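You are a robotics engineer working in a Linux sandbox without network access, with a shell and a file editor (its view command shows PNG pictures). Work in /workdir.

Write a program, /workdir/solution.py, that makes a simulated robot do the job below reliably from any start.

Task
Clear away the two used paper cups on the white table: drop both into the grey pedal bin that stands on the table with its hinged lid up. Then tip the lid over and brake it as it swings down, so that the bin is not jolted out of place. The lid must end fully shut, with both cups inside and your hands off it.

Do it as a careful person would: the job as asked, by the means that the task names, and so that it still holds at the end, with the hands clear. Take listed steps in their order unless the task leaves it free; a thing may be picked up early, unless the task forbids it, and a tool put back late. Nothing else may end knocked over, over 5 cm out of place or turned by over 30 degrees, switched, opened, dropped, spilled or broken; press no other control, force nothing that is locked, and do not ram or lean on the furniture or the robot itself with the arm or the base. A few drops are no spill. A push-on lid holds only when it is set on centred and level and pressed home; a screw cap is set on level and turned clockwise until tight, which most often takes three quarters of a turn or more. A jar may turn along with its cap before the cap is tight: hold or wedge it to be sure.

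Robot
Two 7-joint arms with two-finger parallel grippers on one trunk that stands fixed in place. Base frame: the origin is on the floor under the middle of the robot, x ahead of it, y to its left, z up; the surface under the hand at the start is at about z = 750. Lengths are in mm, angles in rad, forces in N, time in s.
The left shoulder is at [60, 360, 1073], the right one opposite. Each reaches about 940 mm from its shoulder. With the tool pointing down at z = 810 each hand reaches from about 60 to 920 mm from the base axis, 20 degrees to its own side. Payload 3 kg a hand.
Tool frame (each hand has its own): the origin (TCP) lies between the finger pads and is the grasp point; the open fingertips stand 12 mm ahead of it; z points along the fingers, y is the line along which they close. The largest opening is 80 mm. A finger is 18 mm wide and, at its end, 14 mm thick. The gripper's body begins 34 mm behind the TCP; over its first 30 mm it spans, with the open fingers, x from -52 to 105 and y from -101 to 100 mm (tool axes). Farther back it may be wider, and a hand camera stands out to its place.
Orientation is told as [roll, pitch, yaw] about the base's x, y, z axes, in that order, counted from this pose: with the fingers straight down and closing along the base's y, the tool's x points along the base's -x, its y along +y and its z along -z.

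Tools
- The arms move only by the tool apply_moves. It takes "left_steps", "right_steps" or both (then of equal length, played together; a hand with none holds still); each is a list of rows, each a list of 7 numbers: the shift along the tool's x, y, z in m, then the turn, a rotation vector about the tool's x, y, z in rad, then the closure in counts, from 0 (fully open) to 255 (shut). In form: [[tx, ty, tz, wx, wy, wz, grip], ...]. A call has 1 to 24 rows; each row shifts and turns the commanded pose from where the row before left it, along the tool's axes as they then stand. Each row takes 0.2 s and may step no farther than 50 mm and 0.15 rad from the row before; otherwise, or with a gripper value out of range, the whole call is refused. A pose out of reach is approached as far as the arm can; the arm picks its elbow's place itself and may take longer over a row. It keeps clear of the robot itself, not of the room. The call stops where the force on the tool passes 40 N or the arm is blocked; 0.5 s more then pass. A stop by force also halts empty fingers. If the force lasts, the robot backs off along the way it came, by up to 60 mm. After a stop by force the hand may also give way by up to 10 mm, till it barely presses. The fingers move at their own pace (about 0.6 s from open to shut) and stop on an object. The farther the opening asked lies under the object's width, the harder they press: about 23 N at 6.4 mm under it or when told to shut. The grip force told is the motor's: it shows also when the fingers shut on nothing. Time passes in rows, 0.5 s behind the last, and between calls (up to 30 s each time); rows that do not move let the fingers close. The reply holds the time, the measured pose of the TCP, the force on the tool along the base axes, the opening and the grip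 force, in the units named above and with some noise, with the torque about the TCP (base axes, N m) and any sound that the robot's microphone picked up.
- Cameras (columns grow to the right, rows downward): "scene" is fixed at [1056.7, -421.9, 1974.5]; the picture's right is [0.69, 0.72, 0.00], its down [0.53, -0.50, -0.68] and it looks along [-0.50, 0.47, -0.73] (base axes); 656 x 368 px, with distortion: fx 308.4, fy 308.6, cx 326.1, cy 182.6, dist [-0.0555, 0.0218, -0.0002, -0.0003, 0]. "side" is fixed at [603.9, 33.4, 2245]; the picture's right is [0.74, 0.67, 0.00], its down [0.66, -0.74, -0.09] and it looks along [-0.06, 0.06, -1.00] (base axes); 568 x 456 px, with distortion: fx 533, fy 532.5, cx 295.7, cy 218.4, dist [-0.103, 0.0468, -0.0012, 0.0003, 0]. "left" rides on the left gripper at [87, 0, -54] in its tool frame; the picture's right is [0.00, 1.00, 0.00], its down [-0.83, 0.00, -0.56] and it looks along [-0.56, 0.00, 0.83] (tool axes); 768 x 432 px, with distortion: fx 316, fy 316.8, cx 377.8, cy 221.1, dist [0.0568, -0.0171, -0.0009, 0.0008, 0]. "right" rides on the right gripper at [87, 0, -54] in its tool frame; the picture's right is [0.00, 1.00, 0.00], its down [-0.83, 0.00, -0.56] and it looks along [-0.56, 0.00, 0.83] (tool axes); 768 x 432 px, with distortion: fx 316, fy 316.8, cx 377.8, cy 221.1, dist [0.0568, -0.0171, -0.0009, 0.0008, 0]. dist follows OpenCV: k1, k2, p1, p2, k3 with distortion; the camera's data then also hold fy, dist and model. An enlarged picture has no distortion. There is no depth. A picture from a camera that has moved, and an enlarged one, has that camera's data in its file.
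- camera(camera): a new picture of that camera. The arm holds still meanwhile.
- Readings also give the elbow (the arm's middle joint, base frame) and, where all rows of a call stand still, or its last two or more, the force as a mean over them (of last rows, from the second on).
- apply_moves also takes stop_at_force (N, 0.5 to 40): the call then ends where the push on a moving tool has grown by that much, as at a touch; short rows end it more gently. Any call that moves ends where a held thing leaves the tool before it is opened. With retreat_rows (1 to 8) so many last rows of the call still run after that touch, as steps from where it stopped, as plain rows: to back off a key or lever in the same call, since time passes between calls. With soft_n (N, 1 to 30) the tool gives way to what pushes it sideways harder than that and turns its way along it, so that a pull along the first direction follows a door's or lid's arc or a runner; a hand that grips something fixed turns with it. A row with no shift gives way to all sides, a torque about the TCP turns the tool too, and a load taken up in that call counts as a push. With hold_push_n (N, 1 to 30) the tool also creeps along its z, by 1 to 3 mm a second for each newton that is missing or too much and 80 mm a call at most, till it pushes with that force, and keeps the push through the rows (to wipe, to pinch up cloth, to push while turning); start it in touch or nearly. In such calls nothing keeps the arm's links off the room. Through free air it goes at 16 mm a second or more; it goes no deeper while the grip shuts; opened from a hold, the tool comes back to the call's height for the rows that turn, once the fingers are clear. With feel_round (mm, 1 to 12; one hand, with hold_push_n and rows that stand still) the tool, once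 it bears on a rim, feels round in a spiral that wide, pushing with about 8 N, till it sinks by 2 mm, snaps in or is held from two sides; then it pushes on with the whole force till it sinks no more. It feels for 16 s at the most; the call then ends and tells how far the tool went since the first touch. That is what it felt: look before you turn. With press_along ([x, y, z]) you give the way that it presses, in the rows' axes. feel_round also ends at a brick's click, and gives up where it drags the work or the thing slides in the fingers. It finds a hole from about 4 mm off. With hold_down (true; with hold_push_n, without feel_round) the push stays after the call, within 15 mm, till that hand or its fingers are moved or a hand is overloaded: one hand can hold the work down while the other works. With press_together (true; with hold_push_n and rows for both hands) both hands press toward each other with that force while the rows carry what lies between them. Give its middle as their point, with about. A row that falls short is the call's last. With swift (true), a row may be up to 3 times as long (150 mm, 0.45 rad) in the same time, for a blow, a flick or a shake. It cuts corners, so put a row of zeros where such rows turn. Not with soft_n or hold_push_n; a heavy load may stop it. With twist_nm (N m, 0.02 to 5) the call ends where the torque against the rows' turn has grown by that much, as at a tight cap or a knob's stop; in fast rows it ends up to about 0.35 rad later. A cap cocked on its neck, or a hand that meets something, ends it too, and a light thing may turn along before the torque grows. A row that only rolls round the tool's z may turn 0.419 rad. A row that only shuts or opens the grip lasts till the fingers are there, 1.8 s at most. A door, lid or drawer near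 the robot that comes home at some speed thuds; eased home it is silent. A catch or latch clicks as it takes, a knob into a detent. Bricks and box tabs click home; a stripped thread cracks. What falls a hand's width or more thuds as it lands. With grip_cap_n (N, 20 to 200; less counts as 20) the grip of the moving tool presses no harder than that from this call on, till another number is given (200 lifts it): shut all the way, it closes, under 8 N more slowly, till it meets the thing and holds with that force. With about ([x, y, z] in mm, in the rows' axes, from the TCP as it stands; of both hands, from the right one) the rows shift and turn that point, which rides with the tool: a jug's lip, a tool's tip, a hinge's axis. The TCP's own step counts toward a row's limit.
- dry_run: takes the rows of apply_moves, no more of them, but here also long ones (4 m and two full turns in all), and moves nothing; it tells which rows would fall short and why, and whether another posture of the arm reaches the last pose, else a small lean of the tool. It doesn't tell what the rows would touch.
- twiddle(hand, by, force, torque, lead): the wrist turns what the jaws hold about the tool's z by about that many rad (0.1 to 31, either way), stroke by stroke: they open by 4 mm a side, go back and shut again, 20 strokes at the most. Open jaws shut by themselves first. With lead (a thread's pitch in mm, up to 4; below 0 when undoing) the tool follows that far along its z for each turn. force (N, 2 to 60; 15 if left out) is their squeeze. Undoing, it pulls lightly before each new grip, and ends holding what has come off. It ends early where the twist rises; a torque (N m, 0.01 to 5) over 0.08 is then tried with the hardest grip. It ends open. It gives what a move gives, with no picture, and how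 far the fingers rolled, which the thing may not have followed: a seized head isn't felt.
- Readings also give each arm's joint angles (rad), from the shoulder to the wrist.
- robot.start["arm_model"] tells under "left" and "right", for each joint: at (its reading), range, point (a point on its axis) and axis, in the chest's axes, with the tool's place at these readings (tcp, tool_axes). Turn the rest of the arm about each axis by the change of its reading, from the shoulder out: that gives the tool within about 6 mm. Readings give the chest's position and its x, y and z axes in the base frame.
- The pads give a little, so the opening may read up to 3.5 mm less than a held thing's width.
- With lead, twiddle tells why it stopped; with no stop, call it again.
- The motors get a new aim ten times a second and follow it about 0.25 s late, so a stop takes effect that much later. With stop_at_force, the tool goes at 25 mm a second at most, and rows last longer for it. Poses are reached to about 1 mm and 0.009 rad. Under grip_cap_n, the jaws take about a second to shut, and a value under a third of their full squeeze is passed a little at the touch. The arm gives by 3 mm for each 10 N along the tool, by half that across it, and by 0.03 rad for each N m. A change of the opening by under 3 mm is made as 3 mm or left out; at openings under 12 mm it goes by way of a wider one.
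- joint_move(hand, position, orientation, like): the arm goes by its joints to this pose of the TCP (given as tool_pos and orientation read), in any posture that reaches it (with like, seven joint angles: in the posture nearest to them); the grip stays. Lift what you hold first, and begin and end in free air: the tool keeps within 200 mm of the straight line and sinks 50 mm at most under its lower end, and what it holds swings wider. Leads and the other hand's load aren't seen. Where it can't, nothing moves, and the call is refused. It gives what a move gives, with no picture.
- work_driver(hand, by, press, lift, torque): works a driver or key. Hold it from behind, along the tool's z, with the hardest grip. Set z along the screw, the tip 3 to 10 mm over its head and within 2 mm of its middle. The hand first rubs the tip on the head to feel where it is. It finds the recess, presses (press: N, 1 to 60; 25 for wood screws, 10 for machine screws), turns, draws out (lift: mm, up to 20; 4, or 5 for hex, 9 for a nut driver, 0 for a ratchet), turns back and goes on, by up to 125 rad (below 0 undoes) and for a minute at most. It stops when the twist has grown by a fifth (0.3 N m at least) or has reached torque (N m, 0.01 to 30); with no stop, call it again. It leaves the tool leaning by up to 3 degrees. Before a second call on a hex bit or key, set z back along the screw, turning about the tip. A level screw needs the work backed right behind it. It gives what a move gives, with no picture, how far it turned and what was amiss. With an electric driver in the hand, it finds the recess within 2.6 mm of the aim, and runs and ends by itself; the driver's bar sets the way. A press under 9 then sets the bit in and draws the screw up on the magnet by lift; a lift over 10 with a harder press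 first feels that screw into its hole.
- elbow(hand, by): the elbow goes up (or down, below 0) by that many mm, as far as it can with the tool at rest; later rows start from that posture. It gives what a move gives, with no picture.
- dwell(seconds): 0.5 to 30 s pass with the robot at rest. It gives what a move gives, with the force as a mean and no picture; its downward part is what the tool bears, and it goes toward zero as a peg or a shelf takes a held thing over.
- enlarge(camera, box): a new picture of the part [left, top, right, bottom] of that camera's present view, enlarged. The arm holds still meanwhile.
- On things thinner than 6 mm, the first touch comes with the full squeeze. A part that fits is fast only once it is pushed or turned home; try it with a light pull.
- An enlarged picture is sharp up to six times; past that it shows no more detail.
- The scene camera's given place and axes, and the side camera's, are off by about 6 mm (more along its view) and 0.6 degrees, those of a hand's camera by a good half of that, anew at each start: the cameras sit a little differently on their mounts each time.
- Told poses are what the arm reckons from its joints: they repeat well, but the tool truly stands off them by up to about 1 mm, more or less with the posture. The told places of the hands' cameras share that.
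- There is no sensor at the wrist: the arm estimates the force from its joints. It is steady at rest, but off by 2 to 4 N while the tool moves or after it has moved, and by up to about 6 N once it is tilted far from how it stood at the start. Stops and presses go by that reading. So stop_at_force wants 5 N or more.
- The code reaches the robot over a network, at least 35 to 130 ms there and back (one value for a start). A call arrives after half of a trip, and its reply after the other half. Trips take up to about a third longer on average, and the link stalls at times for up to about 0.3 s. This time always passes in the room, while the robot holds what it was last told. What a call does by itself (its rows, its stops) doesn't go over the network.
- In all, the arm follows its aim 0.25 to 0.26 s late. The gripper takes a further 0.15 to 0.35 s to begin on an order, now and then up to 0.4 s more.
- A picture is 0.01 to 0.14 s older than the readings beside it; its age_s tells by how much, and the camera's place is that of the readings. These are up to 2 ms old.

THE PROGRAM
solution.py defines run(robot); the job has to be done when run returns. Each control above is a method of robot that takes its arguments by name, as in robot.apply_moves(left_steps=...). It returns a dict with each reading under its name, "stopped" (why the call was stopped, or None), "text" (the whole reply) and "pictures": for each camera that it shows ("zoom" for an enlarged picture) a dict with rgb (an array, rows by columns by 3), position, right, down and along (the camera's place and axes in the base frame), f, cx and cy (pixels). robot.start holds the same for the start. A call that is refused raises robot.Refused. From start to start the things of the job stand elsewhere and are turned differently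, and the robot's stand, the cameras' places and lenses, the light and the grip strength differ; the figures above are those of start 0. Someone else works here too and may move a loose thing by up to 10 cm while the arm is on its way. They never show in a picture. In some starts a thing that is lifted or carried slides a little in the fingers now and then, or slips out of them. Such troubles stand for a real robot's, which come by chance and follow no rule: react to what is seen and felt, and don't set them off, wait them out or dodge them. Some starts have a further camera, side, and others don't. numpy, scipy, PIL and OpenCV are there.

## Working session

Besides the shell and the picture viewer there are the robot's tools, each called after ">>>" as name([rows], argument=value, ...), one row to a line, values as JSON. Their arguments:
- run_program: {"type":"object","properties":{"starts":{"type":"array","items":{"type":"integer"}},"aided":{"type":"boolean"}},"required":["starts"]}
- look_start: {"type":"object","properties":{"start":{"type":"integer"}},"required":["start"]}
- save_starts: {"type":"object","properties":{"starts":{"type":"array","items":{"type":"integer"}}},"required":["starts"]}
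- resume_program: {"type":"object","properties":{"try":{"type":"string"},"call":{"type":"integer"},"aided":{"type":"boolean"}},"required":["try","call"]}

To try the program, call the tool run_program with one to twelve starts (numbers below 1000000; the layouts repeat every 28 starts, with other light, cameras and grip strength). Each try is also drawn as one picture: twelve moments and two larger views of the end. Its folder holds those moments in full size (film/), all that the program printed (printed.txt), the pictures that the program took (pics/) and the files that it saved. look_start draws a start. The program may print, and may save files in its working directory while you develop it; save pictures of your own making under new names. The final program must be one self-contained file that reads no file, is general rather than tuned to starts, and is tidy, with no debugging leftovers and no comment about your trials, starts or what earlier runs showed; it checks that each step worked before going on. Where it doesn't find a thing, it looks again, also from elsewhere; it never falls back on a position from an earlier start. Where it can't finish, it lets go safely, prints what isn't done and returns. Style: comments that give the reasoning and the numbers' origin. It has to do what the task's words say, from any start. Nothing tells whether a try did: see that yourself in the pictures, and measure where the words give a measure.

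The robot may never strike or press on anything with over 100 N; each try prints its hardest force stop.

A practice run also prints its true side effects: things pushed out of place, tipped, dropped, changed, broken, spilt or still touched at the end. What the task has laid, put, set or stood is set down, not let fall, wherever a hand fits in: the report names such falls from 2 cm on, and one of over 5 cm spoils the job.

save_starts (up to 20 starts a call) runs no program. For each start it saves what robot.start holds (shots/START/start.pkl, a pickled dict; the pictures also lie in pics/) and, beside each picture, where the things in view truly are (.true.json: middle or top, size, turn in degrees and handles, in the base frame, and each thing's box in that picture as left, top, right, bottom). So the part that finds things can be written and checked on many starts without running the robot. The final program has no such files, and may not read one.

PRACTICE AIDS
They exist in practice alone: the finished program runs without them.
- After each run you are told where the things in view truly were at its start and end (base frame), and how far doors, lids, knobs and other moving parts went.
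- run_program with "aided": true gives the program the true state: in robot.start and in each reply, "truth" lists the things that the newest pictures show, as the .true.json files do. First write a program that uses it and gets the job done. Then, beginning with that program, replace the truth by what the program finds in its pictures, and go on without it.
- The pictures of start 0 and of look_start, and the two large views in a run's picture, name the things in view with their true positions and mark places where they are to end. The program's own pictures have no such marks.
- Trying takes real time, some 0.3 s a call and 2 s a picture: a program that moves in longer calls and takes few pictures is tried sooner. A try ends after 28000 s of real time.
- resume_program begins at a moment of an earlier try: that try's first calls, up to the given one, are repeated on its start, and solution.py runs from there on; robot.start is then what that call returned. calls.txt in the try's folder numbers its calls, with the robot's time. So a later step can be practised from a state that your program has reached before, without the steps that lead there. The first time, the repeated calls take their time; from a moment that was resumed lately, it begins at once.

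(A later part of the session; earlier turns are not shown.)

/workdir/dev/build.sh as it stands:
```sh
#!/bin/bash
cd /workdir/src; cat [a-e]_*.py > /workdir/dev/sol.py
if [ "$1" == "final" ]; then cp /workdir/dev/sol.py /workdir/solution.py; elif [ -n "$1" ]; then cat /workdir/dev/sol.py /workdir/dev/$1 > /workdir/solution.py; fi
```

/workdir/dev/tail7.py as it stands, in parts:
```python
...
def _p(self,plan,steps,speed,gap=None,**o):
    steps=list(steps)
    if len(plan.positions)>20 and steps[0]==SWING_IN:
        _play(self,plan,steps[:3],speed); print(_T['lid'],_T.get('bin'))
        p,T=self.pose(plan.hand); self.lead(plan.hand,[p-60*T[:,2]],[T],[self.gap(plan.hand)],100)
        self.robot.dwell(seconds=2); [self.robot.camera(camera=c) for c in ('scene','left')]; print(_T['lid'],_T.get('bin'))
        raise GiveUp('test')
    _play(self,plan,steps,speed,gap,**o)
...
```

```bash
cd /workdir/runs; for n in 5 11 2; do grep -v "fresh\|survey" 020_start$n/out.txt | tail -5 | cut -c1-520; done
```

```text
[31] bin True err front -3.5 side -1.3 head 0.3
[39] {'name': 'pedal bin lid', 'centre': [552.0, 243.0, 1226.0], 'handles': [[555.0, 218.0, 1360.0]], 'moves': 'turns', 'axis': [-0.99, -0.14, 0.0], 'pivot': [552.0, 241.0, 1099.0], 'now': 84.5, 'shut_open': [0.0, 94.0]} {'name': 'bin', 'top': [570.0, 117.0, 774.0], 'size': [176.0, 176.0], 'yaw': 8.0}
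[43] {'name': 'pedal bin lid', 'centre': [552.0, 243.0, 1226.0], 'handles': [[555.0, 218.0, 1360.0]], 'moves': 'turns', 'axis': [-0.99, -0.14, 0.0], 'pivot': [552.0, 241.0, 1099.0], 'now': 84.5, 'shut_open': [0.0, 94.0]} {'name': 'bin', 'top': [570.0, 117.0, 774.0], 'size': [176.0, 176.0], 'yaw': 8.0}
[43] Not done: 2 cup(s) not in the bin, lid not shut; test.
[49] end 64s real, 22 cpu
[36] bin True err front -0.6 side -0.8 head 0.1
[45] {'name': 'pedal bin lid', 'centre': [597.0, 164.0, 1226.0], 'handles': [[586.0, 140.0, 1360.0]], 'moves': 'turns', 'axis': [-0.91, 0.41, 0.0], 'pivot': [596.0, 163.0, 1099.0], 'now': 84.0, 'shut_open': [0.0, 94.0]} {'name': 'bin', 'top': [545.0, 49.0, 774.0], 'size': [176.0, 176.0], 'yaw': -24.0}
[49] {'name': 'pedal bin lid', 'centre': [597.0, 164.0, 1226.0], 'handles': [[586.0, 140.0, 1360.0]], 'moves': 'turns', 'axis': [-0.91, 0.41, 0.0], 'pivot': [596.0, 163.0, 1099.0], 'now': 84.0, 'shut_open': [0.0, 94.0]} {'name': 'bin', 'top': [545.0, 49.0, 774.0], 'size': [176.0, 176.0], 'yaw': -24.0}
[49] Not done: 2 cup(s) not in the bin, lid not shut; test.
[55] end 72s real, 27 cpu
[34] bin True err front -2.5 side -0.1 head -0.3
[42] {'name': 'pedal bin lid', 'centre': [603.0, -131.0, 1226.0], 'handles': [[608.0, -105.0, 1360.0]], 'moves': 'turns', 'axis': [0.99, -0.16, 0.0], 'pivot': [604.0, -129.0, 1099.0], 'now': 84.2, 'shut_open': [0.0, 94.0]} {'name': 'bin', 'top': [624.0, -6.0, 774.0], 'size': [176.0, 176.0], 'yaw': 171.0}
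[46] {'name': 'pedal bin lid', 'centre': [603.0, -131.0, 1226.0], 'handles': [[608.0, -105.0, 1360.0]], 'moves': 'turns', 'axis': [0.99, -0.16, 0.0], 'pivot': [604.0, -129.0, 1099.0], 'now': 84.2, 'shut_open': [0.0, 94.0]} {'name': 'bin', 'top': [624.0, -6.0, 774.0], 'size': [176.0, 176.0], 'yaw': 171.0}
[46] Not done: 2 cup(s) not in the bin, lid not shut; test.
[52] end 70s real, 24 cpu
```

```bash
cd /workdir/dev; sed -i 's/steps\[:3\]/steps[:7]/; s/print(_T\[.lid.\],_T.get(.bin.))/print(_T["lid"]["pivot"],_T["lid"]["axis"],_T["lid"]["now"])/g' tail7.py; ./build.sh tail7.py
```

```text
(no output)
```

>>> run_program(starts=[5,11], aided=true)

```text
start 5: the program ran to its end; ended at 49 s after 28 calls; force stops 0; side effects: none; picture: runs/021_start5/film.png
truly, at the start (base frame, mm): paper cup middle [418.0, -166.0, 793.0], turned 160.0 degrees; bin top [570.0, 117.0, 774.0], turned 8.0 degrees; paper cup middle [253.0, 253.0, 793.0], turned 97.0 degrees; pedal bin lid middle [549.0, 263.0, 1224.0], turned to 94.0 degrees (shut 0.0, open 94.0)
truly, at the end (base frame, mm): paper cup middle [418.0, -166.0, 793.0], turned 160.0 degrees; bin top [570.0, 117.0, 774.0], turned 8.0 degrees; paper cup middle [253.0, 253.0, 793.0], turned 97.0 degrees; pedal bin lid middle [570.0, 116.0, 1113.0], turned to -0.0 degrees (shut 0.0, open 94.0)
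truly, parts that move: pedal bin lid turns from 0 (shut) to 94 (open) degrees: 94 at the start, -0 to 94 on the way, -0 at the end

start 11: the program ran to its end; ended at 57 s after 28 calls; force stops 0; side effects: none; picture: runs/021_start11/film.png
truly, at the start (base frame, mm): paper cup middle [678.0, -218.0, 793.0], turned -157.0 degrees; bin top [545.0, 49.0, 774.0], turned -24.0 degrees; paper cup middle [291.0, 31.0, 793.0], turned 15.0 degrees; pedal bin lid middle [606.0, 184.0, 1224.0], turned to 94.0 degrees (shut 0.0, open 94.0)
truly, at the end (base frame, mm): paper cup middle [678.0, -218.0, 793.0], turned -157.0 degrees; bin top [545.0, 49.0, 774.0], turned -24.0 degrees; paper cup middle [291.0, 31.0, 793.0], turned 15.0 degrees; pedal bin lid middle [545.0, 48.0, 1113.0], turned to -0.0 degrees (shut 0.0, open 94.0)
truly, parts that move: pedal bin lid turns from 0 (shut) to 94 (open) degrees: 94 at the start, -0 to 94 on the way, -0 at the end
```

```bash
cd /workdir/runs; for n in 5 11; do grep -v "fresh\|survey" 021_start$n/out.txt | tail -5 | cut -c1-200; done
```

```text
[39] [552.0, 241.0, 1099.0] [-0.99, -0.14, 0.0] 64.8
[42]     dwell thud None [[500.1, 113.1, 1382.8], [267.5, -402.3, 1538.5]]
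[42] [552.0, 241.0, 1099.0] [-0.99, -0.14, 0.0] -0.0
[42] Not done: 2 cup(s) not in the bin, lid not shut; test.
[49] end 54s real, 20 cpu
[46] [596.0, 163.0, 1099.0] [-0.91, 0.41, 0.0] 64.3
[50]     dwell thud None [[523.0, 57.6, 1395.2], [267.2, -402.3, 1538.3]]
[50] [596.0, 163.0, 1099.0] [-0.91, 0.41, 0.0] -0.0
[50] Not done: 2 cup(s) not in the bin, lid not shut; test.
[56] end 65s real, 27 cpu
```

```bash
cd /workdir && ls && wc -l src/*.py && cat dev/build.sh && cat src/a_base.py
```

```text
dev
pics
runs
shots
solution.py
src
start0
  363 src/a_base.py
  406 src/b_plan.py
  414 src/c_see.py
  205 src/d_move.py
  301 src/e_job.py
 1689 total
#!/bin/bash
cd /workdir/src; cat [a-e]_*.py > /workdir/dev/sol.py
if [ "$1" == "final" ]; then cp /workdir/dev/sol.py /workdir/solution.py; elif [ -n "$1" ]; then cat /workdir/dev/sol.py /workdir/dev/$1 > /workdir/solution.py; fi
"""Put two paper cups into a pedal bin, then tip its lid over and ease it shut.

The cameras' pictures are matched against models of the bin and of a cup. Reach is tight and
the raised lid stands in the arms' way, so every motion is first tried on a model of the arms
and the room. A cup is pinched by its wall, lowered into the bin's mouth and let go. The lid's
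tab is then taken loosely between the fingers: one finger tips the lid past its balance, the
other bears it as it swings down. Nothing is clamped, so the bin is neither pulled nor pushed.

Lengths are in mm and angles in rad; places are in the base frame unless said otherwise.
"""
import itertools
from dataclasses import dataclass, replace

import cv2
import numpy as np
from scipy import ndimage
from scipy.sparse.csgraph import dijkstra
from scipy.spatial.transform import Rotation

HANDS = ("left", "right")
UP = np.array([0.0, 0.0, 1.0])
TOOL_DOWN = np.diag([-1.0, 1.0, -1.0])  # the tool's axes at orientation [0, 0, 0]
FULL_GAP = 80.0
FINGERTIP = 12.0  # how far the tips stand ahead of the TCP
CAMERA_AT = np.array([87.0, 0.0, -54.0])  # a hand's camera in its tool frame
CAMERA_PITCH = np.arctan2(0.56, 0.83)  # it looks this far toward the tool's -x

# The things' sizes, measured in enlarged pictures.
TABLE_Z = 750.0
CUP_HEIGHT, CUP_RIM_RADIUS, CUP_FOOT_RADIUS = 85.0, 36.0, 26.0
CUP_BOUND = 54.0  # the radius of a sphere round it
CUP_TAPER = np.arctan2(CUP_RIM_RADIUS - CUP_FOOT_RADIUS, CUP_HEIGHT)
BIN_RADIUS, BIN_MOUTH_RADIUS, BIN_TOP = 124.0, 115.0, TABLE_Z + 345.0
PEDAL = (126.0, 174.0), (-42.0, 42.0), (33.0, 41.0)  # ahead of the bin's foot, across, and up
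HINGE_BACK, HINGE_Z = 125.0, BIN_TOP + 4.0  # the hinge, behind the bin's axis
LID_OPEN = np.radians(94.0)
# The lid's own frame: out from the hinge, along the hinge, and up through its top.
LID_RADIUS, LID_UNDERSIDE, LID_EDGE_TOP, LID_DOME = 124.0, -2.5, 10.0, 20.0
TAB_END, TAB_HALF_WIDTH, TAB_UNDERSIDE, TAB_TOP = 270.0, 35.0, 0.0, 5.0


class Trouble(Exception):
    """A step did not work; the caller may look again and try anew."""


class GiveUp(Exception):
    """Trying again would not help."""


# ---------------------------------------------------------------------------- geometry
# All of these work on stacks of vectors and matrices as well.

def norm(v):
    return np.linalg.norm(v, axis=-1)


def dot(a, b):
    return (a * b).sum(-1)


def unit(v):
    v = np.asarray(v, float)
    return v / np.maximum(norm(v), 1e-12)[..., None]


def times(number, vector):
    return np.asarray(number, float)[..., None] * vector


def level(angle):
    """The level unit vector with this heading."""
    angle = np.asarray(angle, float)
    return np.stack([np.cos(angle), np.sin(angle), 0 * angle], -1)


def around(count):
    return np.arange(count) * 2 * np.pi / count


def grid(*values):
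    """All combinations of the values, one flat array for each."""
    return [g.ravel() for g in np.meshgrid(*values, indexing="ij")]


def ring(radius, z, count=48):
    return radius * level(around(count)) + z * UP


def plane(step, z):
    """A level grid over all that the arms could reach, and half a metre more."""
    x, y = np.meshgrid(np.arange(100, 1550, step), np.arange(-1450, 1450, step), indexing="ij")
    return np.stack([x, y, np.full(x.shape, z)], -1)


def on_table(table, points):
    """How far the points lie inside the table's outline, seen from above."""
    inward = unit((table.mean(0) - (table + np.roll(table, 1, 0)) / 2))
    return (points[..., :2] @ inward.T - dot(table, inward)).min(-1)


def turn(axis, angle):
    x, y, z = axis
    k = np.array([[0, -z, y], [z, 0, -x], [-y, x, 0]])
    angle = np.asarray(angle, float)[..., None, None]
    return np.eye(3) + np.sin(angle) * k + (1 - np.cos(angle)) * (k @ k)


def turned(rotation, v):
    return (rotation @ np.asarray(v, float)[..., None])[..., 0]


def inverse(rotation):
    return np.swapaxes(rotation, -1, -2)


def tool_axes(pointing, closing):
    """The tool's axes (as columns) for fingers that point and close along these lines."""
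    z = unit(pointing)
    x = unit(np.cross(closing, z))
    return np.stack([x, np.cross(z, x), z], -1)


def angle_about(axis, a, b):
    return np.arctan2(dot(np.cross(a, b), axis), dot(a, b) - dot(a, axis) * dot(b, axis))


def two_turns(outer, inner, p, q, branch):
    """Angles about two crossing axes that take p to q (Paden and Kahan); NaN if none do."""
    c = outer @ inner
    a = (dot(q, outer) - c * dot(p, inner)) / (1 - c * c)
    b = (dot(p, inner) - c * dot(q, outer)) / (1 - c * c)
    rest = (dot(p, p) - a * a - b * b - 2 * a * b * c) / (1 - c * c)
    rest = branch * np.sqrt(np.where(rest >= 0, rest, np.nan))
    between = times(a, outer) + times(b, inner) + times(rest, np.cross(outer, inner))
    return angle_about(outer, between, q), angle_about(inner, p, between)


# ---------------------------------------------------------------------------- the things

@dataclass(frozen=True)
class Bin:
    x: float
    y: float
    heading: float  # from its axis toward the pedal
    lid: float = LID_OPEN

    @property
    def foot(self):
        return np.array([self.x, self.y, TABLE_Z])

    @property
    def front(self):
        return level(self.heading)

    @property
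    def hinge(self):
        return np.array([self.x, self.y, HINGE_Z]) - HINGE_BACK * self.front

    def lid_axes(self, angle):
        out = times(np.cos(angle), self.front) + times(np.sin(angle), UP)
        along = np.broadcast_to(np.cross(UP, self.front), out.shape)
        return np.stack([out, along, np.cross(out, along)], -1)

    def on_lid(self, points):
        return self.hinge + np.asarray(points) @ self.lid_axes(self.lid).T

    def body_distance(self, points):
        """To the body or its pedal; below 0 inside the body."""
        local = (points - self.foot) @ turn(UP, self.heading)
        out, over = norm(local[..., :2]) - BIN_RADIUS, points[..., 2] - BIN_TOP
        body = np.hypot(np.maximum(out, 0), np.maximum(over, 0)) + np.minimum(
            np.maximum(out, over), 0)
        return np.minimum(body, norm(local - np.clip(local, *np.transpose(PEDAL))))

    def lid_distance(self, points, angle):
        """Points are (..., n, 3); the lid's angle is one number or (...)."""
        out, along, up = np.moveaxis((points - self.hinge) @ self.lid_axes(angle), -1, 0)
        radius = np.hypot(out - HINGE_BACK, along)
        top = LID_EDGE_TOP + LID_DOME * np.sqrt(np.maximum(1 - (radius / LID_RADIUS) ** 2, 0))
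        disc = np.hypot(np.maximum(radius - LID_RADIUS, 0), up - np.clip(up, LID_UNDERSIDE, top))
        tab = np.sqrt((out - np.clip(out, HINGE_BACK, TAB_END)) ** 2
                      + np.maximum(np.abs(along) - TAB_HALF_WIDTH, 0) ** 2
                      + (up - np.clip(up, TAB_UNDERSIDE, TAB_TOP)) ** 2)
        return np.minimum(disc, tab)

    def lid_hides(self, points, eye, margin):
        """Whether the lid, taken as an ellipsoid, lies between the points and the eye."""
        size = np.array([LID_RADIUS, LID_RADIUS, 20.0]) + margin
        a, b = (((p - self.hinge) @ self.lid_axes(self.lid) - [HINGE_BACK, 0, 8]) / size
                for p in (points, eye))
        return norm(a + times(np.clip(dot(a, a - b) / dot(a - b, a - b), 0, 1), b - a)) < 1

    def hides(self, points, eye, margin):
        """Whether the body or the lid does."""
        a, ray = (points - self.foot)[..., :2], (eye - points)[..., :2]
        low = (BIN_TOP + margin - points[..., 2]) / np.maximum(eye[2] - points[..., 2], 1)
        nearest = a + times(np.clip(-dot(a, ray) / dot(ray, ray), 0, low.clip(0, 1)), ray)
        return ((norm(nearest) < BIN_RADIUS + margin) & (low > 0)) | self.lid_hides(
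            points, eye, margin)


@dataclass(frozen=True)
class Cup:
    x: float
    y: float
    stance: str = "upright"  # or "lying" or "upturned", as after a fall
    heading: float = 0.0  # of a lying cup's mouth
    score: float = 0.0  # how well it matched the pictures

    @property
    def middle(self):
        lying = self.stance == "lying"
        height = (CUP_RIM_RADIUS + CUP_FOOT_RADIUS) / 2 if lying else CUP_HEIGHT / 2
        return np.array([self.x, self.y, TABLE_Z + height])

    @property
    def axis(self):
        """From its foot to its mouth."""
        if self.stance == "lying":
            return np.cos(CUP_TAPER) * level(self.heading) + np.sin(CUP_TAPER) * UP
        return UP if self.stance == "upright" else -UP

    def away(self, other):
        return float(np.hypot(self.x - other.x, self.y - other.y))


# ---------------------------------------------------------------------------- an arm

class Arm:
    """One arm's kinematics, from robot.start["arm_model"], and spheres that cover it."""

    # x, y, z, radius in the tool frame: the gripper's body with its front edges, the block on
    # its back, the camera with its bracket, and the flange with its handle.
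    HAND = np.array(
        [[0, y, -68, 36] for y in (-68, -34, 0, 34, 68)]
        + [[x, y, -46, 13] for x in (-13, 13) for y in (-89, -60, -30, 0, 30, 60, 89)]
        + [[-36, y, z, 17] for y in (-9, 9) for z in (-49, -68)]
        + [[90, 0, -62, 31], [58, 0, -92, 24], [0, 0, -135, 52],
           [0, -62, -125, 34], [0, 62, -125, 34]], float)
    STRETCHED = 0.47  # the elbow's angle with the wrist farthest from the shoulder

    def __init__(self, start, hand):
        model = start["arm_model"][hand]
        chest, origin = np.array(start["chest axes"]).T, np.array(start["chest position"])
        self.hand = hand
        self.at = np.array(model["at"])
        self.low, self.high = np.array(model["range"]).T
        self.points = np.array(model["point"]) @ chest.T + origin
        self.axes = unit(np.array(model["axis"]) @ chest.T)
        self.tcp = chest @ model["tcp"] + origin
        _, closing, pointing = np.array(model["tool_axes"]) @ chest.T
        self.tool = tool_axes(pointing, closing)
        self.shoulder = self.points[0]
        self.link_spheres = self._cover_links()
        self.link_count = sum(len(s) for s in self.link_spheres.values())
        self.radii = np.concatenate([s[:, 3] for s in self.link_spheres.values()]
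                                    + [self.HAND[:, 3], [10, 10, 14, 14]])

    def _cover_links(self):
        """The links are 110 to 120 mm thick; the forearm runs beside its own axis."""
        shoulder, _, upper, elbow, wrist, _, flange = self.points
        side = unit(np.cross(upper - shoulder, elbow - upper))
        fore = self.axes[4] * np.sign(self.axes[4] @ (wrist - elbow))
        bulge = turn(self.axes[4], self.at[4]) @ side
        z = self.tool[:, 2]
        spheres = {
            1: [(shoulder + s * self.axes[1], 62) for s in (-70, 70)]
            + [(shoulder + t * (upper - shoulder), 62) for t in (0.3, 0.55)],
            2: [(shoulder + 0.8 * (upper - shoulder), 62)]
            + [(elbow + s * side, 62) for s in (-55, 55)],
            3: [(wrist - 280 * fore, 64)],
            4: [(wrist - back * fore + out * bulge, radius) for back, out, radius in
                ((215, 10, 62), (150, 65, 50), (80, 85, 45), (0, 72, 60), (0, 0, 60))],
            5: [(flange - back * z, 56) for back in (85, 140)]}
        return {link: np.array([[*c, r] for c, r in s]) for link, s in spheres.items()}

    def links(self, q):
        """How each link has turned and shifted from where the model has it."""
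        rotation, shift, moved = np.eye(3), np.zeros(3), []
        for j in range(7):
            step = turn(self.axes[j], q[..., j] - self.at[j])
            shift = shift + turned(rotation, self.points[j] - step @ self.points[j])
            rotation = rotation @ step
            moved.append((rotation, shift))
        return moved

    def pose(self, q):
        rotation, shift = self.links(q)[6]
        return rotation @ self.tcp + shift, rotation @ self.tool

    def spheres(self, q, gap):
        """Centres: the links first, then the hand, and last four for the fingers."""
        moved = self.links(q)
        fingers = [[0, s * (gap / 2 + out), z] for out, z in ((7, 3), (13, -18)) for s in (-1, 1)]
        hand = np.vstack([self.HAND[:, :3], fingers]) @ self.tool.T + self.tcp
        parts = [(link, s[:, :3]) for link, s in self.link_spheres.items()] + [(6, hand)]
        return np.concatenate([centres @ inverse(moved[link][0]) + moved[link][1][..., None, :]
                               for link, centres in parts], -2)

    def slack(self, q):
        """How far a posture is from the joints' limits and from the stretched arm."""
        return np.minimum(np.minimum(q - self.low, self.high - q).min(-1),
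                          q[..., 3] - self.STRETCHED)

    def postures(self, positions, tools, samples=40):
        """Postures that reach the poses, and for each the number of its pose.

        The last joint's angle is sampled. The distance from shoulder to wrist then gives the
        elbow's angle, its direction the two wrist joints, and what remains the shoulder's three.
        """
        index, last = grid(np.arange(len(positions)),
                           np.linspace(self.low[6] + 0.15, self.high[6] - 0.15, samples))
        last = last - self.at[6]
        axes, elbow, wrist = self.axes, self.points[3], self.points[4]
        whole = tools[index] @ self.tool.T
        seen = turned(inverse(whole), self.shoulder - positions[index]) + self.tcp
        seen = turned(turn(axes[6], last), seen - self.points[6]) + self.points[6] - wrist
        upper, fore = (v - axes[3] * (v @ axes[3]) for v in (self.shoulder - elbow, wrist - elbow))
        cosine = (upper @ upper + fore @ fore - dot(seen, seen)) / (2 * norm(upper) * norm(fore))
        index, last, whole, seen, cosine = (
            a[np.abs(cosine) < 1] for a in (index, last, whole, seen, cosine))
        now = angle_about(axes[3], fore, upper)
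        bend = now - np.sign(now) * np.arccos(cosine)
        wanted = turned(turn(axes[3], -bend), self.shoulder - elbow) + elbow - wrist
        found = []
        for wrist_branch, shoulder_branch in itertools.product((1, -1), repeat=2):
            twist, nod = two_turns(axes[4], axes[5], seen, wanted, wrist_branch)
            rest = whole @ inverse(turn(axes[3], bend) @ turn(axes[4], twist)
                                   @ turn(axes[5], nod) @ turn(axes[6], last))
            swing, lean = two_turns(axes[0], axes[1], axes[2], rest @ axes[2], shoulder_branch)
            rest = inverse(turn(axes[0], swing) @ turn(axes[1], lean)) @ rest
            roll = angle_about(axes[2], axes[1], rest @ axes[1])
            found.append(np.stack([swing, lean, roll, bend, twist, nod, last], -1) + self.at)
        centre = (self.low + self.high) / 2
        q = (np.concatenate(found) - centre + np.pi) % (2 * np.pi) - np.pi + centre
        usable = self.slack(q) > 0.1
        return q[usable], np.tile(index, 4)[usable]

    def follow(self, q, positions, tools):
        """The postures that rows lead to from q: the arm takes the least joint motion.

        Poses are (steps, ...) for one posture or for a stack of them. Where the arm could
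        not keep up, the posture is NaN.
        """
        path = []
        for position, tool in zip(positions, tools):
            for _ in range(3):
                moved = self.links(q)
                here, facing = moved[6][0] @ self.tcp + moved[6][1], moved[6][0] @ self.tool
                columns = []
                for (rotation, shift), axis, point in zip(moved, self.axes, self.points):
                    axis, lever = rotation @ axis, here - rotation @ point - shift
                    columns.append(np.concatenate([np.cross(axis, lever) / 1000, axis], -1))
                rates = np.stack(columns, -1)
                error = np.concatenate([(position - here) / 1000,
                                        np.cross(facing, tool, axis=-2).sum(-1) / 2], -1)
                weights = np.linalg.solve(rates @ inverse(rates) + 1e-5 * np.eye(6),
                                          error[..., None])
                q = q + np.clip((inverse(rates) @ weights)[..., 0], -0.3, 0.3)
            path.append(np.where(norm(error)[..., None] < 0.002, q, np.nan))
```

```bash
cd /workdir && cat src/b_plan.py
```

```text
# ---------------------------------------------------------------------------- the room

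class Room:
    """What the arms have to keep clear of."""

    # The robot's own frame, measured in the scene pictures: mast, head and the arms' feet.
    FRAME = np.array([[-165, 0, z, 45] for z in range(800, 1500, 70)] + [[-120, 0, 1560, 125]]
                     + [[x, y, z, 90] for y in (-360, 360)
                        for x, z in ((-10, 780), (60, 800), (60, 900), (60, 1000))], float)
    # Other things on the table are kept on a grid that covers all that the arms can reach. It
    # is 165 mm high: the tallest of them, a jar with a funnel, measures 142 mm.
    CELL, CORNER, CELLS = 15.0, np.array([150.0, -1350.0, TABLE_Z]), (64, 180, 12)

    def __init__(self, start):
        self.arms = {hand: Arm(start, hand) for hand in HANDS}
        self.joints = {}
        self.loads = dict.fromkeys(HANDS)  # the middle of a held cup, in the tool frame
        self.tried = []  # the hands and postures that the present step has been begun with
        self.bin = None
        self.cups = []
        self.clutter = np.full(self.CELLS, 500.0)  # distance to the nearest other thing

    def clutter_distance(self, points):
        cells = (points - self.CORNER) / self.CELL
        inside = np.clip(np.nan_to_num(cells), 0, np.array(self.CELLS) - 1)
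        near = ndimage.map_coordinates(self.clutter, inside.reshape(-1, 3).T, order=1)
        return np.hypot(near.reshape(points.shape[:-1]), self.CELL * norm(cells - inside))

    def clearance(self, hand, q, gap=FULL_GAP, touching=None, lid=None):
        """The least room around the arm in each posture (NaN counts as none).

        touching: the cup or bin that the fingers, or what they hold, are meant to reach.
        lid: the lid's angle, where it is not as last seen.
        """
        arm, other = self.arms[hand], self.arms[HANDS[hand == "left"]]
        centres, radii = arm.spheres(q, gap), arm.radii.copy()
        links = arm.link_count
        if touching is not None:
            centres, radii = centres[..., :-4, :], radii[:-4]
        elif self.loads[hand] is not None:
            position, tool = arm.pose(q)
            held = position + tool @ self.loads[hand]
            centres = np.concatenate([centres, held[..., None, :]], -2)
            radii = np.append(radii, CUP_BOUND)
        # The links get 15 mm more: joint_move meets a posture only to about 0.05 rad.
        radii[:links] += 15
        room = np.minimum(centres[..., 2] - TABLE_Z, self.clutter_distance(centres))
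        if self.bin is not None:
            room = np.minimum(room, self.bin.body_distance(centres))
            room = np.minimum(room, self.bin.lid_distance(
                centres, self.bin.lid if lid is None else lid))
        for cup in self.cups:
            if cup is not touching:
                room = np.minimum(room, norm(centres - cup.middle) - CUP_BOUND)
        least = (room - radii).min(-1)

        # Against the robot itself the larger spheres are enough, with 25 mm to spare, so that
        # it never finds a reason to choose a way of its own.
        large = np.flatnonzero(radii > 30)[2:]
        rest = np.vstack([self.FRAME, np.c_[other.spheres(self.joints[other.hand], FULL_GAP),
                                            other.radii][other.radii > 30]])
        moving = centres[..., large, :]
        apart = np.sqrt(np.abs(dot(moving, moving)[..., None] - 2 * moving @ rest[:, :3].T
                               + dot(rest[:, :3], rest[:, :3]))) - rest[:, 3]
        apart[..., 0, len(self.FRAME) - 8:len(self.FRAME)] = np.inf  # upper arm on its own foot
        least = np.minimum(least, (apart.min(-1) - radii[large]).min(-1) - 10)
        far = large[large >= links]
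        folded = norm(centres[..., far, None, :] - centres[..., None, :5, :]) - radii[:5]
        least = np.minimum(least, (folded.min(-1) - radii[far]).min(-1) - 10)
        return np.nan_to_num(least, nan=-1000.0)

    def route(self, hand, goal, gap, allowed=None):
        """Postures to pass on a clear way from the present one to the goal, or None.

        The shortest way through random postures is checked leg by leg; legs that fail are
        struck out and the search is repeated.
        """
        arm, start = self.arms[hand], self.joints[hand]
        ends = np.array([start, goal])
        at_ends = self.clearance(hand, ends, gap)

        def clear(q):
            # 40 mm in the open; less only next to an end that has less itself.
            wanted = (at_ends - 3 + 50 * norm(q[:, None] - ends)).min(-1).clip(None, 40)
            good = self.clearance(hand, q, gap) >= wanted
            return good if allowed is None else good & allowed(*arm.pose(q))

        def leg(a, b):
            return np.linspace(a, b, 2 + int(norm(b - a) / 0.04))

        if clear(leg(start, goal)).all():
            return [goal]
        rng = np.random.default_rng(0)
        for count in (500, 2500):
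            q = start + times(rng.uniform(-0.2, 1.2, count).clip(0, 1), goal - start)
            q += times(rng.uniform(0.05, 0.8, count), rng.normal(size=(count, 7)))
            q = q[arm.slack(q) > 0.12]
            q = np.vstack([ends, q[clear(q)][:500]])
            # Legs count by their square, so that short ones, likelier to be clear, come first.
            cost = norm(q[:, None] - q) ** 2 + 0.2
            checked = set()
            for _ in range(250):
                before = dijkstra(cost, indices=1, return_predecessors=True)[1]
                way = [0]
                while way[-1] > 1 or len(way) == 1:
                    way.append(before[way[-1]])
                if way[-1] < 0:
                    break
                blocked = False
                for a, b in set(zip(way, way[1:])) - checked:
                    checked.add((a, b))
                    if not clear(leg(q[a], q[b])).all():
                        cost[a, b] = cost[b, a] = 0  # no leg
                        blocked = True
                if not blocked:
                    way, short = list(q[way]), [start]
                    while len(way) > 1:
                        skip = next(i for i in range(len(way) - 1, 0, -1)
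                                    if i == 1 or clear(leg(way[0], way[i])).all())
                        way = way[skip:]
                        short.append(way[0])
                    return short[1:]
        return None


# ---------------------------------------------------------------------------- planning

@dataclass
class Plan:
    """Poses for the tool to pass in straight rows, and the posture to begin them in."""
    hand: str
    posture: np.ndarray
    positions: np.ndarray
    tools: np.ndarray
    gaps: np.ndarray
    cost: float

    def shifted(self, old, new, angle):
        """The same, for a thing that stands at new instead of old, turned by the angle."""
        rotation = turn(UP, angle)
        return replace(self, positions=new + (self.positions - old) @ rotation.T,
                       tools=rotation @ self.tools)


def best_plans(room, hand, positions, tools, gaps, costs, clearance, least_room, ample_room=45.0):
    """Ranks ways (steps, ways, ...) of moving the tool, each with the postures it allows."""
    arm = room.arms[hand]
    ends = [set(arm.postures(positions[i], tools[i], 24)[1]) for i in (len(positions) // 2, -1)]
    ways = np.array(sorted(ends[0] & ends[1]), int)
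    q, index = arm.postures(positions[0, ways], tools[0, ways])
    way = ways[index]

    def posture_cost(q):
        # Away from the limits, and with the upper arm and forearm little twisted.
        return 6 * np.maximum(0.4 - arm.slack(q), 0) + 0.06 * (q[..., 2] ** 2 + q[..., 4] ** 2)

    # Reaching across to the other arm's side brings the arms close, and is done only at need.
    across = -positions[0, way, 1] * np.sign(arm.shoulder[1])
    fixed = costs[way] + 0.12 * norm(q - room.joints[hand]) + 0.006 * np.maximum(across - 100, 0)
    for tried, posture in room.tried:
        fixed += 1.5 * (tried == hand) * np.exp(-norm(q - posture) ** 2 / 2)
    order = np.argsort(fixed + posture_cost(q))
    plans = []
    for batch in np.split(order, range(400, len(order), 400))[:30]:
        if len(plans) >= 40 and fixed[batch[0]] + posture_cost(q[batch[0]]) > min(
                p.cost for p in plans) - 0.3:
            break
        batch = batch[clearance(q[batch], 0, way[batch]) > least_room]
        if not len(batch):
            continue
        path = arm.follow(q[batch], positions[:, way[batch]], tools[:, way[batch]])
        free = clearance(path, slice(None), way[batch]).min(0)
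        jump = np.abs(np.diff(path, axis=0)).max((0, 2))
        cost = (fixed[batch] + posture_cost(path).max(0) + 2 * jump
                + 2 * np.maximum(ample_room - free, 0) / (ample_room - least_room))
        good = (free > least_room) & (arm.slack(path).min(0) > 0.1) & (jump < 0.45)
        plans += [Plan(hand, q[i], positions[:, way[i]], tools[:, way[i]], gaps[:, way[i]], c)
                  for i, c in zip(batch[good], cost[good])]
    return sorted(plans, key=lambda plan: plan.cost)


def cup_grips(cup):
    """Ways to hold a cup: positions, tool axes, the gap to come with, and costs."""
    if cup.stance == "upright":
        # The rim is only 8 mm narrower than the open jaws, so the wall is pinched instead,
        # 22 mm deep. With 50 mm of gap the inner finger goes down the cup's middle. A hand
        # that leans outward reaches farther; the light cup then tips into line with the jaws.
        heading, lean, sway, flip = grid(around(24), np.radians([0, 7, 20, 30, 38]),
                                         np.radians([0, -14, 14]), (1, -1))
        out, across = level(heading), level(heading + np.pi / 2)
        down = -times(np.cos(lean), UP) - times(np.sin(lean), out)
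        pointing = times(np.cos(sway), down) + times(np.sin(sway), across)
        depth = 22 - 20 * np.abs(sway)
        positions = (cup.middle + times(CUP_HEIGHT / 2 - depth, UP)
                     + times(CUP_RIM_RADIUS - 1 - depth * np.tan(CUP_TAPER), out))
        closing = times(flip, np.cross(down, across))
        costs = 3 * np.abs(lean - CUP_TAPER) + 2 * np.abs(sway)
        return positions, tool_axes(pointing, closing), 50.0, costs
    if cup.stance == "upturned":
        # Its foot is narrow enough to be taken between the jaws.
        heading, sway = grid(around(24), np.radians([0, -15, 15, -30, 30]))
        point, tilt, costs = cup.middle + 26 * UP, times(np.tan(sway), level(heading)), np.abs(sway)
        closing = level(heading + np.pi / 2)
    else:
        # Round its middle, as deep as the palm allows when it lies along the cup's sloping top.
        flip, sway, roll = grid((1, -1), np.radians([13, 3, 25, 38]), np.radians([0, -15, 15]))
        closing = times(flip, level(cup.heading + np.pi / 2))
        tilt = times(np.tan(sway), level(cup.heading)) + times(np.tan(roll), closing)
        point, costs = cup.middle + 4 * UP, np.abs(sway - 2 * CUP_TAPER) + 2 * np.abs(roll)
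    return np.tile(point, (len(tilt), 1)), tool_axes(tilt - UP, closing), FULL_GAP, 2 * costs


def close_clearance(room, hand, thing, gap, path):
    """For a hand at a cup, or with one at the bin: the fingers get a smaller margin."""
    tips = room.arms[hand].spheres(path, gap)[..., -4:, :]
    beside = np.min([room.clutter_distance(tips), room.bin.body_distance(tips),
                     room.bin.lid_distance(tips, room.bin.lid)], (0, -1))
    return np.minimum(room.clearance(hand, path, gap, touching=thing), beside - 5)


def plan_picks(room, hand, cup):
    """Along the fingers to the grip: from where the hand's camera sees all round the cup, by
    way of the middle step, where the fingertips are 12 mm short of it."""
    positions, tools, gap, costs = cup_grips(cup)
    back = np.array([110, 78, 46, 23, 0])
    positions = positions - back[:, None, None] * tools[..., 2]
    return best_plans(room, hand, positions, np.broadcast_to(tools, (len(back), *tools.shape)),
                      np.full(positions.shape[:2], gap), costs,
                      lambda path, *_: close_clearance(room, hand, cup, gap, path), 10.0)


def load_after(plan, cup):
    """Where the cup's middle will be in the tool frame."""
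    load = (cup.middle - plan.positions[-1]) @ plan.tools[-1]
    if cup.stance == "upright":  # the pinch brings its wall into line with the jaws
        load[1:] = 30 * np.sign(load[1]), 24
    return load


def plan_drops(room, hand, load):
    """From above the bin down to where the cup's foot is in the mouth, or just over it.

    The cup's middle stays within 60 mm of the bin's axis, so that even a tumbling cup passes
    inside the rim. A hand that leans away from its shoulder reaches farther, and one that
    veers to a side gets round the lid.
    """
    toward = np.arctan2(*(room.bin.foot - room.arms[hand].shoulder)[1::-1])
    shifts = np.vstack([np.zeros(3), ring(30, 0, 6), ring(60, 0, 10)])
    spin, lean, veer, shift, sink = grid(around(12), np.radians([0, 15, 30, 45, 60, 75]),
                                         np.radians([0, -35, 35, -70, 70]),
                                         np.arange(len(shifts)), (25, -5, -35))
    costs = 1.5 * lean + 0.3 * np.abs(veer) + 0.012 * norm(shifts[shift]) + 0.02 * (25 - sink)
    order = np.argsort(costs)
    plans = []
    for i in np.array_split(order[((lean > 0) | (veer == 0))[order]], 16):
        if plans and min(plan.cost for plan in plans) < costs[i[0]] + 1.2:
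            break
        tools = (turn(UP, toward + veer[i]) @ turn([0, -1, 0], lean[i]) @ turn(UP, spin[i])
                 @ TOOL_DOWN)
        middle = (room.bin.foot * [1, 1, 0] + shifts[shift[i]]
                  + times(BIN_TOP + CUP_HEIGHT / 2 - sink[i], UP))
        positions = middle - tools @ load + times(np.linspace(sink[i] + 50, 0, 3), UP)
        plans += best_plans(room, hand, positions, np.broadcast_to(tools, (3, *tools.shape)),
                            np.zeros(positions.shape[:2]), costs[i],
                            lambda path, *_: close_clearance(room, hand, room.bin, 60, path), 15.0)
    return sorted(plans, key=lambda plan: plan.cost)


def plan_relay(room, hand, cup, load, table):
    """Ways to set a held cup down on a free spot from which the other hand can take it."""
    spots = plane(50.0, TABLE_Z + 15)
    free = np.min([on_table(table, spots), room.clutter_distance(spots),
                   room.bin.body_distance(spots) - 30]
                  + [norm(spots - other.middle) - 50 for other in room.cups if other is not cup], 0)
    # The hand is 200 mm wide; beyond room for that, nearness to both arms decides.
    reach = np.max([norm(spots - arm.shoulder) for arm in room.arms.values()], 0)
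    costs = reach - 5 * np.minimum(free, 120)
    for x, y, _ in spots[free > 70][np.argsort(costs[free > 70])[:24:2]]:
        there = replace(cup, x=x, y=y)
        # Setting down is taking, played with the cup as it now sits in the fingers.
        plans = [plan for plan in plan_picks(room, hand, there)
                 if norm((there.middle - plan.positions[-1]) @ plan.tools[-1] - load) < 6]
        if plans and plan_picks(room, HANDS[hand == "left"], there):
            return plans
    return []


# The swing of the lid, step by step: coming in, going round, and drawing back.
SWING_IN, SWING_ROUND, SWING_OUT = 4, 24, 3
SWING_PLAY = 20.0  # free travel of the lid between the fingers: well over the error of sight
TAB_ROOT = np.arcsin(TAB_HALF_WIDTH / LID_RADIUS)  # where the tab's side meets the disc
TAB_SIDE = TAB_END - HINGE_BACK - LID_RADIUS * np.cos(TAB_ROOT)  # the length of that side


def lid_edge(place):
    """The point of the lid's outline that lies this many mm from the middle of the tab's end."""
    down_side = np.abs(place) - TAB_HALF_WIDTH
    arc = TAB_ROOT + (down_side - TAB_SIDE) / LID_RADIUS
    on_disc = down_side > TAB_SIDE
    out = np.where(on_disc, HINGE_BACK + LID_RADIUS * np.cos(arc), TAB_END - down_side.clip(0))
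    along = np.where(on_disc, LID_RADIUS * np.sin(arc), np.minimum(np.abs(place), TAB_HALF_WIDTH))
    return np.stack([out, np.sign(place) * along, 0 * out], -1)


def lid_hold(bin_, hold, done, back):
    """The tool's position, axes and gap, and the lid's angle, with the lid's edge in the jaws.

    hold: the place on the outline; the slant from which the hand comes, in the lid's plane;
    its lean out of that plane toward the lid's top; and which finger is the upper one.
    done: the share of the swing that lies behind. back: how far the hand is drawn back.
    """
    place, slant, lean, flip = np.moveaxis(hold, -1, 0)
    edge = lid_edge(place)
    on_disc = np.clip((np.abs(place) - TAB_HALF_WIDTH) / TAB_SIDE, 0, 1)
    # The angle at which the lid rests on the lower finger. At both ends of the swing the lid
    # floats midway between the fingers.
    spare = SWING_PLAY / 2 / edge[..., 0]
    angle = (bin_.lid - spare) * (1 - done) - spare * done
    inward = -level(slant)
    pointing = times(np.cos(lean), inward) - times(np.sin(lean), UP)
    upper = times(np.cos(lean), UP) + times(np.sin(lean), inward)
    # The tab overhangs the bin by 21 mm. At the end the lower fingertip is 13 mm under it and
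    # 8 mm off the bin (a little deeper at a corner); higher up it may go in by 5 mm more.
    overlap = 13 + 3 * np.abs(np.sin(slant)) + 5 * np.clip(angle / 0.4 - 0.6, 0, 1)
    # In the nook at the tab's root the finger's sides bear first, and the palm needs the room.
    overlap -= 9 * np.clip(1 - np.abs(np.abs(place) - TAB_HALF_WIDTH - TAB_SIDE) / TAB_SIDE, 0, 1)
    # The upper fingertip stands over the dome, some 20 mm up, if the hand is on the disc or
    # leans over it.
    dome = np.maximum(on_disc * np.where(lean < 0, np.cos(lean) ** 4, 1), np.clip(lean / 0.5, 0, 1))
    underside = TAB_UNDERSIDE + on_disc * (LID_UNDERSIDE - TAB_UNDERSIDE)
    thickness = TAB_TOP + 17 * dome - underside + overlap * np.tan(np.abs(lean))
    gaps = np.minimum((SWING_PLAY + thickness) / np.cos(lean), FULL_GAP)
    # Under the disc, the leaning fingertip's corner is a wedge between lid and collar. It draws
    # out as the slit narrows, so that the lid slides down the pad.
    wedge = 3.5 + angle * edge[..., 0] * np.sin(lean) * np.cos(lean)
    overlap = np.where((on_disc == 1) & (angle < 0.25), np.minimum(overlap, wedge), overlap)
    tip = (edge + times(underside - overlap * np.tan(np.maximum(lean, 0)), UP)
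           + times(overlap + gaps * np.maximum(-np.sin(lean), 0), inward))
    tcp = tip + times(gaps / 2, upper) - times(FINGERTIP + back, pointing)
    axes = bin_.lid_axes(angle)
    return (bin_.hinge + turned(axes, tcp), axes @ tool_axes(pointing, times(flip, upper)), gaps,
            np.clip(angle + spare * (1 - done), 0, None))


def plan_swings(room, hand, on_tab):
    """Ways to lead the lid down, ending on the tab or else on the disc's edge.

    The tab is the only part under which a finger fits once the lid is shut. Where the raised
    tab is out of reach, the swing begins on the disc's edge and slides round.
    """
    def holds(places, slants, leans, done):
        place, slant, lean, flip = grid(places, np.radians(slants), np.radians(leans), (1, -1))
        # On the tab a slanting hand takes the corner; on the disc it slants off the radius.
        edge = lid_edge(place)
        slant = slant + np.arctan2(edge[:, 1], edge[:, 0] - HINGE_BACK)
        place = np.where(place == 0, TAB_HALF_WIDTH * np.clip(slant / 0.7, -1, 1), place)
        hold = np.stack([place, slant, lean, flip], -1)
        positions, tools, _, angles = lid_hold(room.bin, hold, done, 0.0)
        q, index = room.arms[hand].postures(positions, tools, 24)
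        free = room.clearance(hand, q, touching=room.bin, lid=angles[index])
        return hold[np.unique(index[free > 8])]

    slants = [0, -20, 20, -40, 40, -55, 55, -68, 68, -80, 80, -90, 90]
    leans, on_disc = [0, -15, 15, -28, 28, -40], [-200, -150, -100, 100, 150, 200]
    first = np.vstack([holds([0], slants, leans, 0.0),
                       holds(on_disc, [0, -20, 20, -35, 35], leans, 0.0)])
    last = (holds([0], slants, [0, 15, 28, 40], 1.0) if on_tab
            else holds(on_disc, [0, -15, 15], [28, 40], 1.0))
    i, j = grid(np.arange(len(first)), np.arange(len(last)))
    first, last = first[i], last[j]
    change = np.abs(last - first)
    slide = change[:, 0] * (np.abs([first[:, 0], last[:, 0]]).max(0) > TAB_HALF_WIDTH)
    costs = (0.3 * np.abs(first[:, 1]) + 0.6 * np.abs(last[:, 1]) + 0.6 * change[:, 1]
             + 1.3 * np.abs(first[:, 2]) + 1.3 * last[:, 2] + 0.5 * (slide > 0) + 0.004 * slide)
    order = np.argsort(costs)
    order = order[((change[:, 3] == 0) & (change[:, 1] < 1.2))[order]][:500]
    if not len(order):
        return []
    first, last, costs = first[order], last[order], costs[order]

    done = np.concatenate([np.zeros(SWING_IN), np.linspace(0, 1, SWING_ROUND + 1)[1:],
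                           np.ones(SWING_OUT)])[:, None]
    back = np.concatenate([np.linspace(66, 0, SWING_IN), np.zeros(SWING_ROUND),
                           np.linspace(0, 48, SWING_OUT + 1)[1:]])[:, None]
    # The last hold is reached while the lid is still 15 degrees open.
    hold = first + times(np.clip(done / 0.8, 0, 1), last - first)
    positions, tools, gaps, angles = lid_hold(room.bin, hold, done, back)

    def clearance(path, steps, ways):
        return room.clearance(hand, path, touching=room.bin, lid=angles[steps, ways])

    return best_plans(room, hand, positions, tools, gaps, costs, clearance, 8.0, 24.0)


def plan_views(room, hand, eyes, target):
    """Poses that put the hand's camera at one of these places, looking at the target."""
    index, roll = grid(np.arange(len(eyes)), around(8))
    along = unit(target - eyes[index])
    tools = (tool_axes(along, np.cross(along, [0.01, 0.0, 1.0])) @ turn(UP, roll)
             @ turn([0, 1, 0], CAMERA_PITCH))
    positions = eyes[index] - tools @ CAMERA_AT
    return best_plans(room, hand, np.stack([positions] * 2), np.stack([tools] * 2),
                      np.full((2, len(index)), FULL_GAP), 0.15 * index,
                      lambda path, *_: room.clearance(hand, path), 35.0, 60.0)
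```

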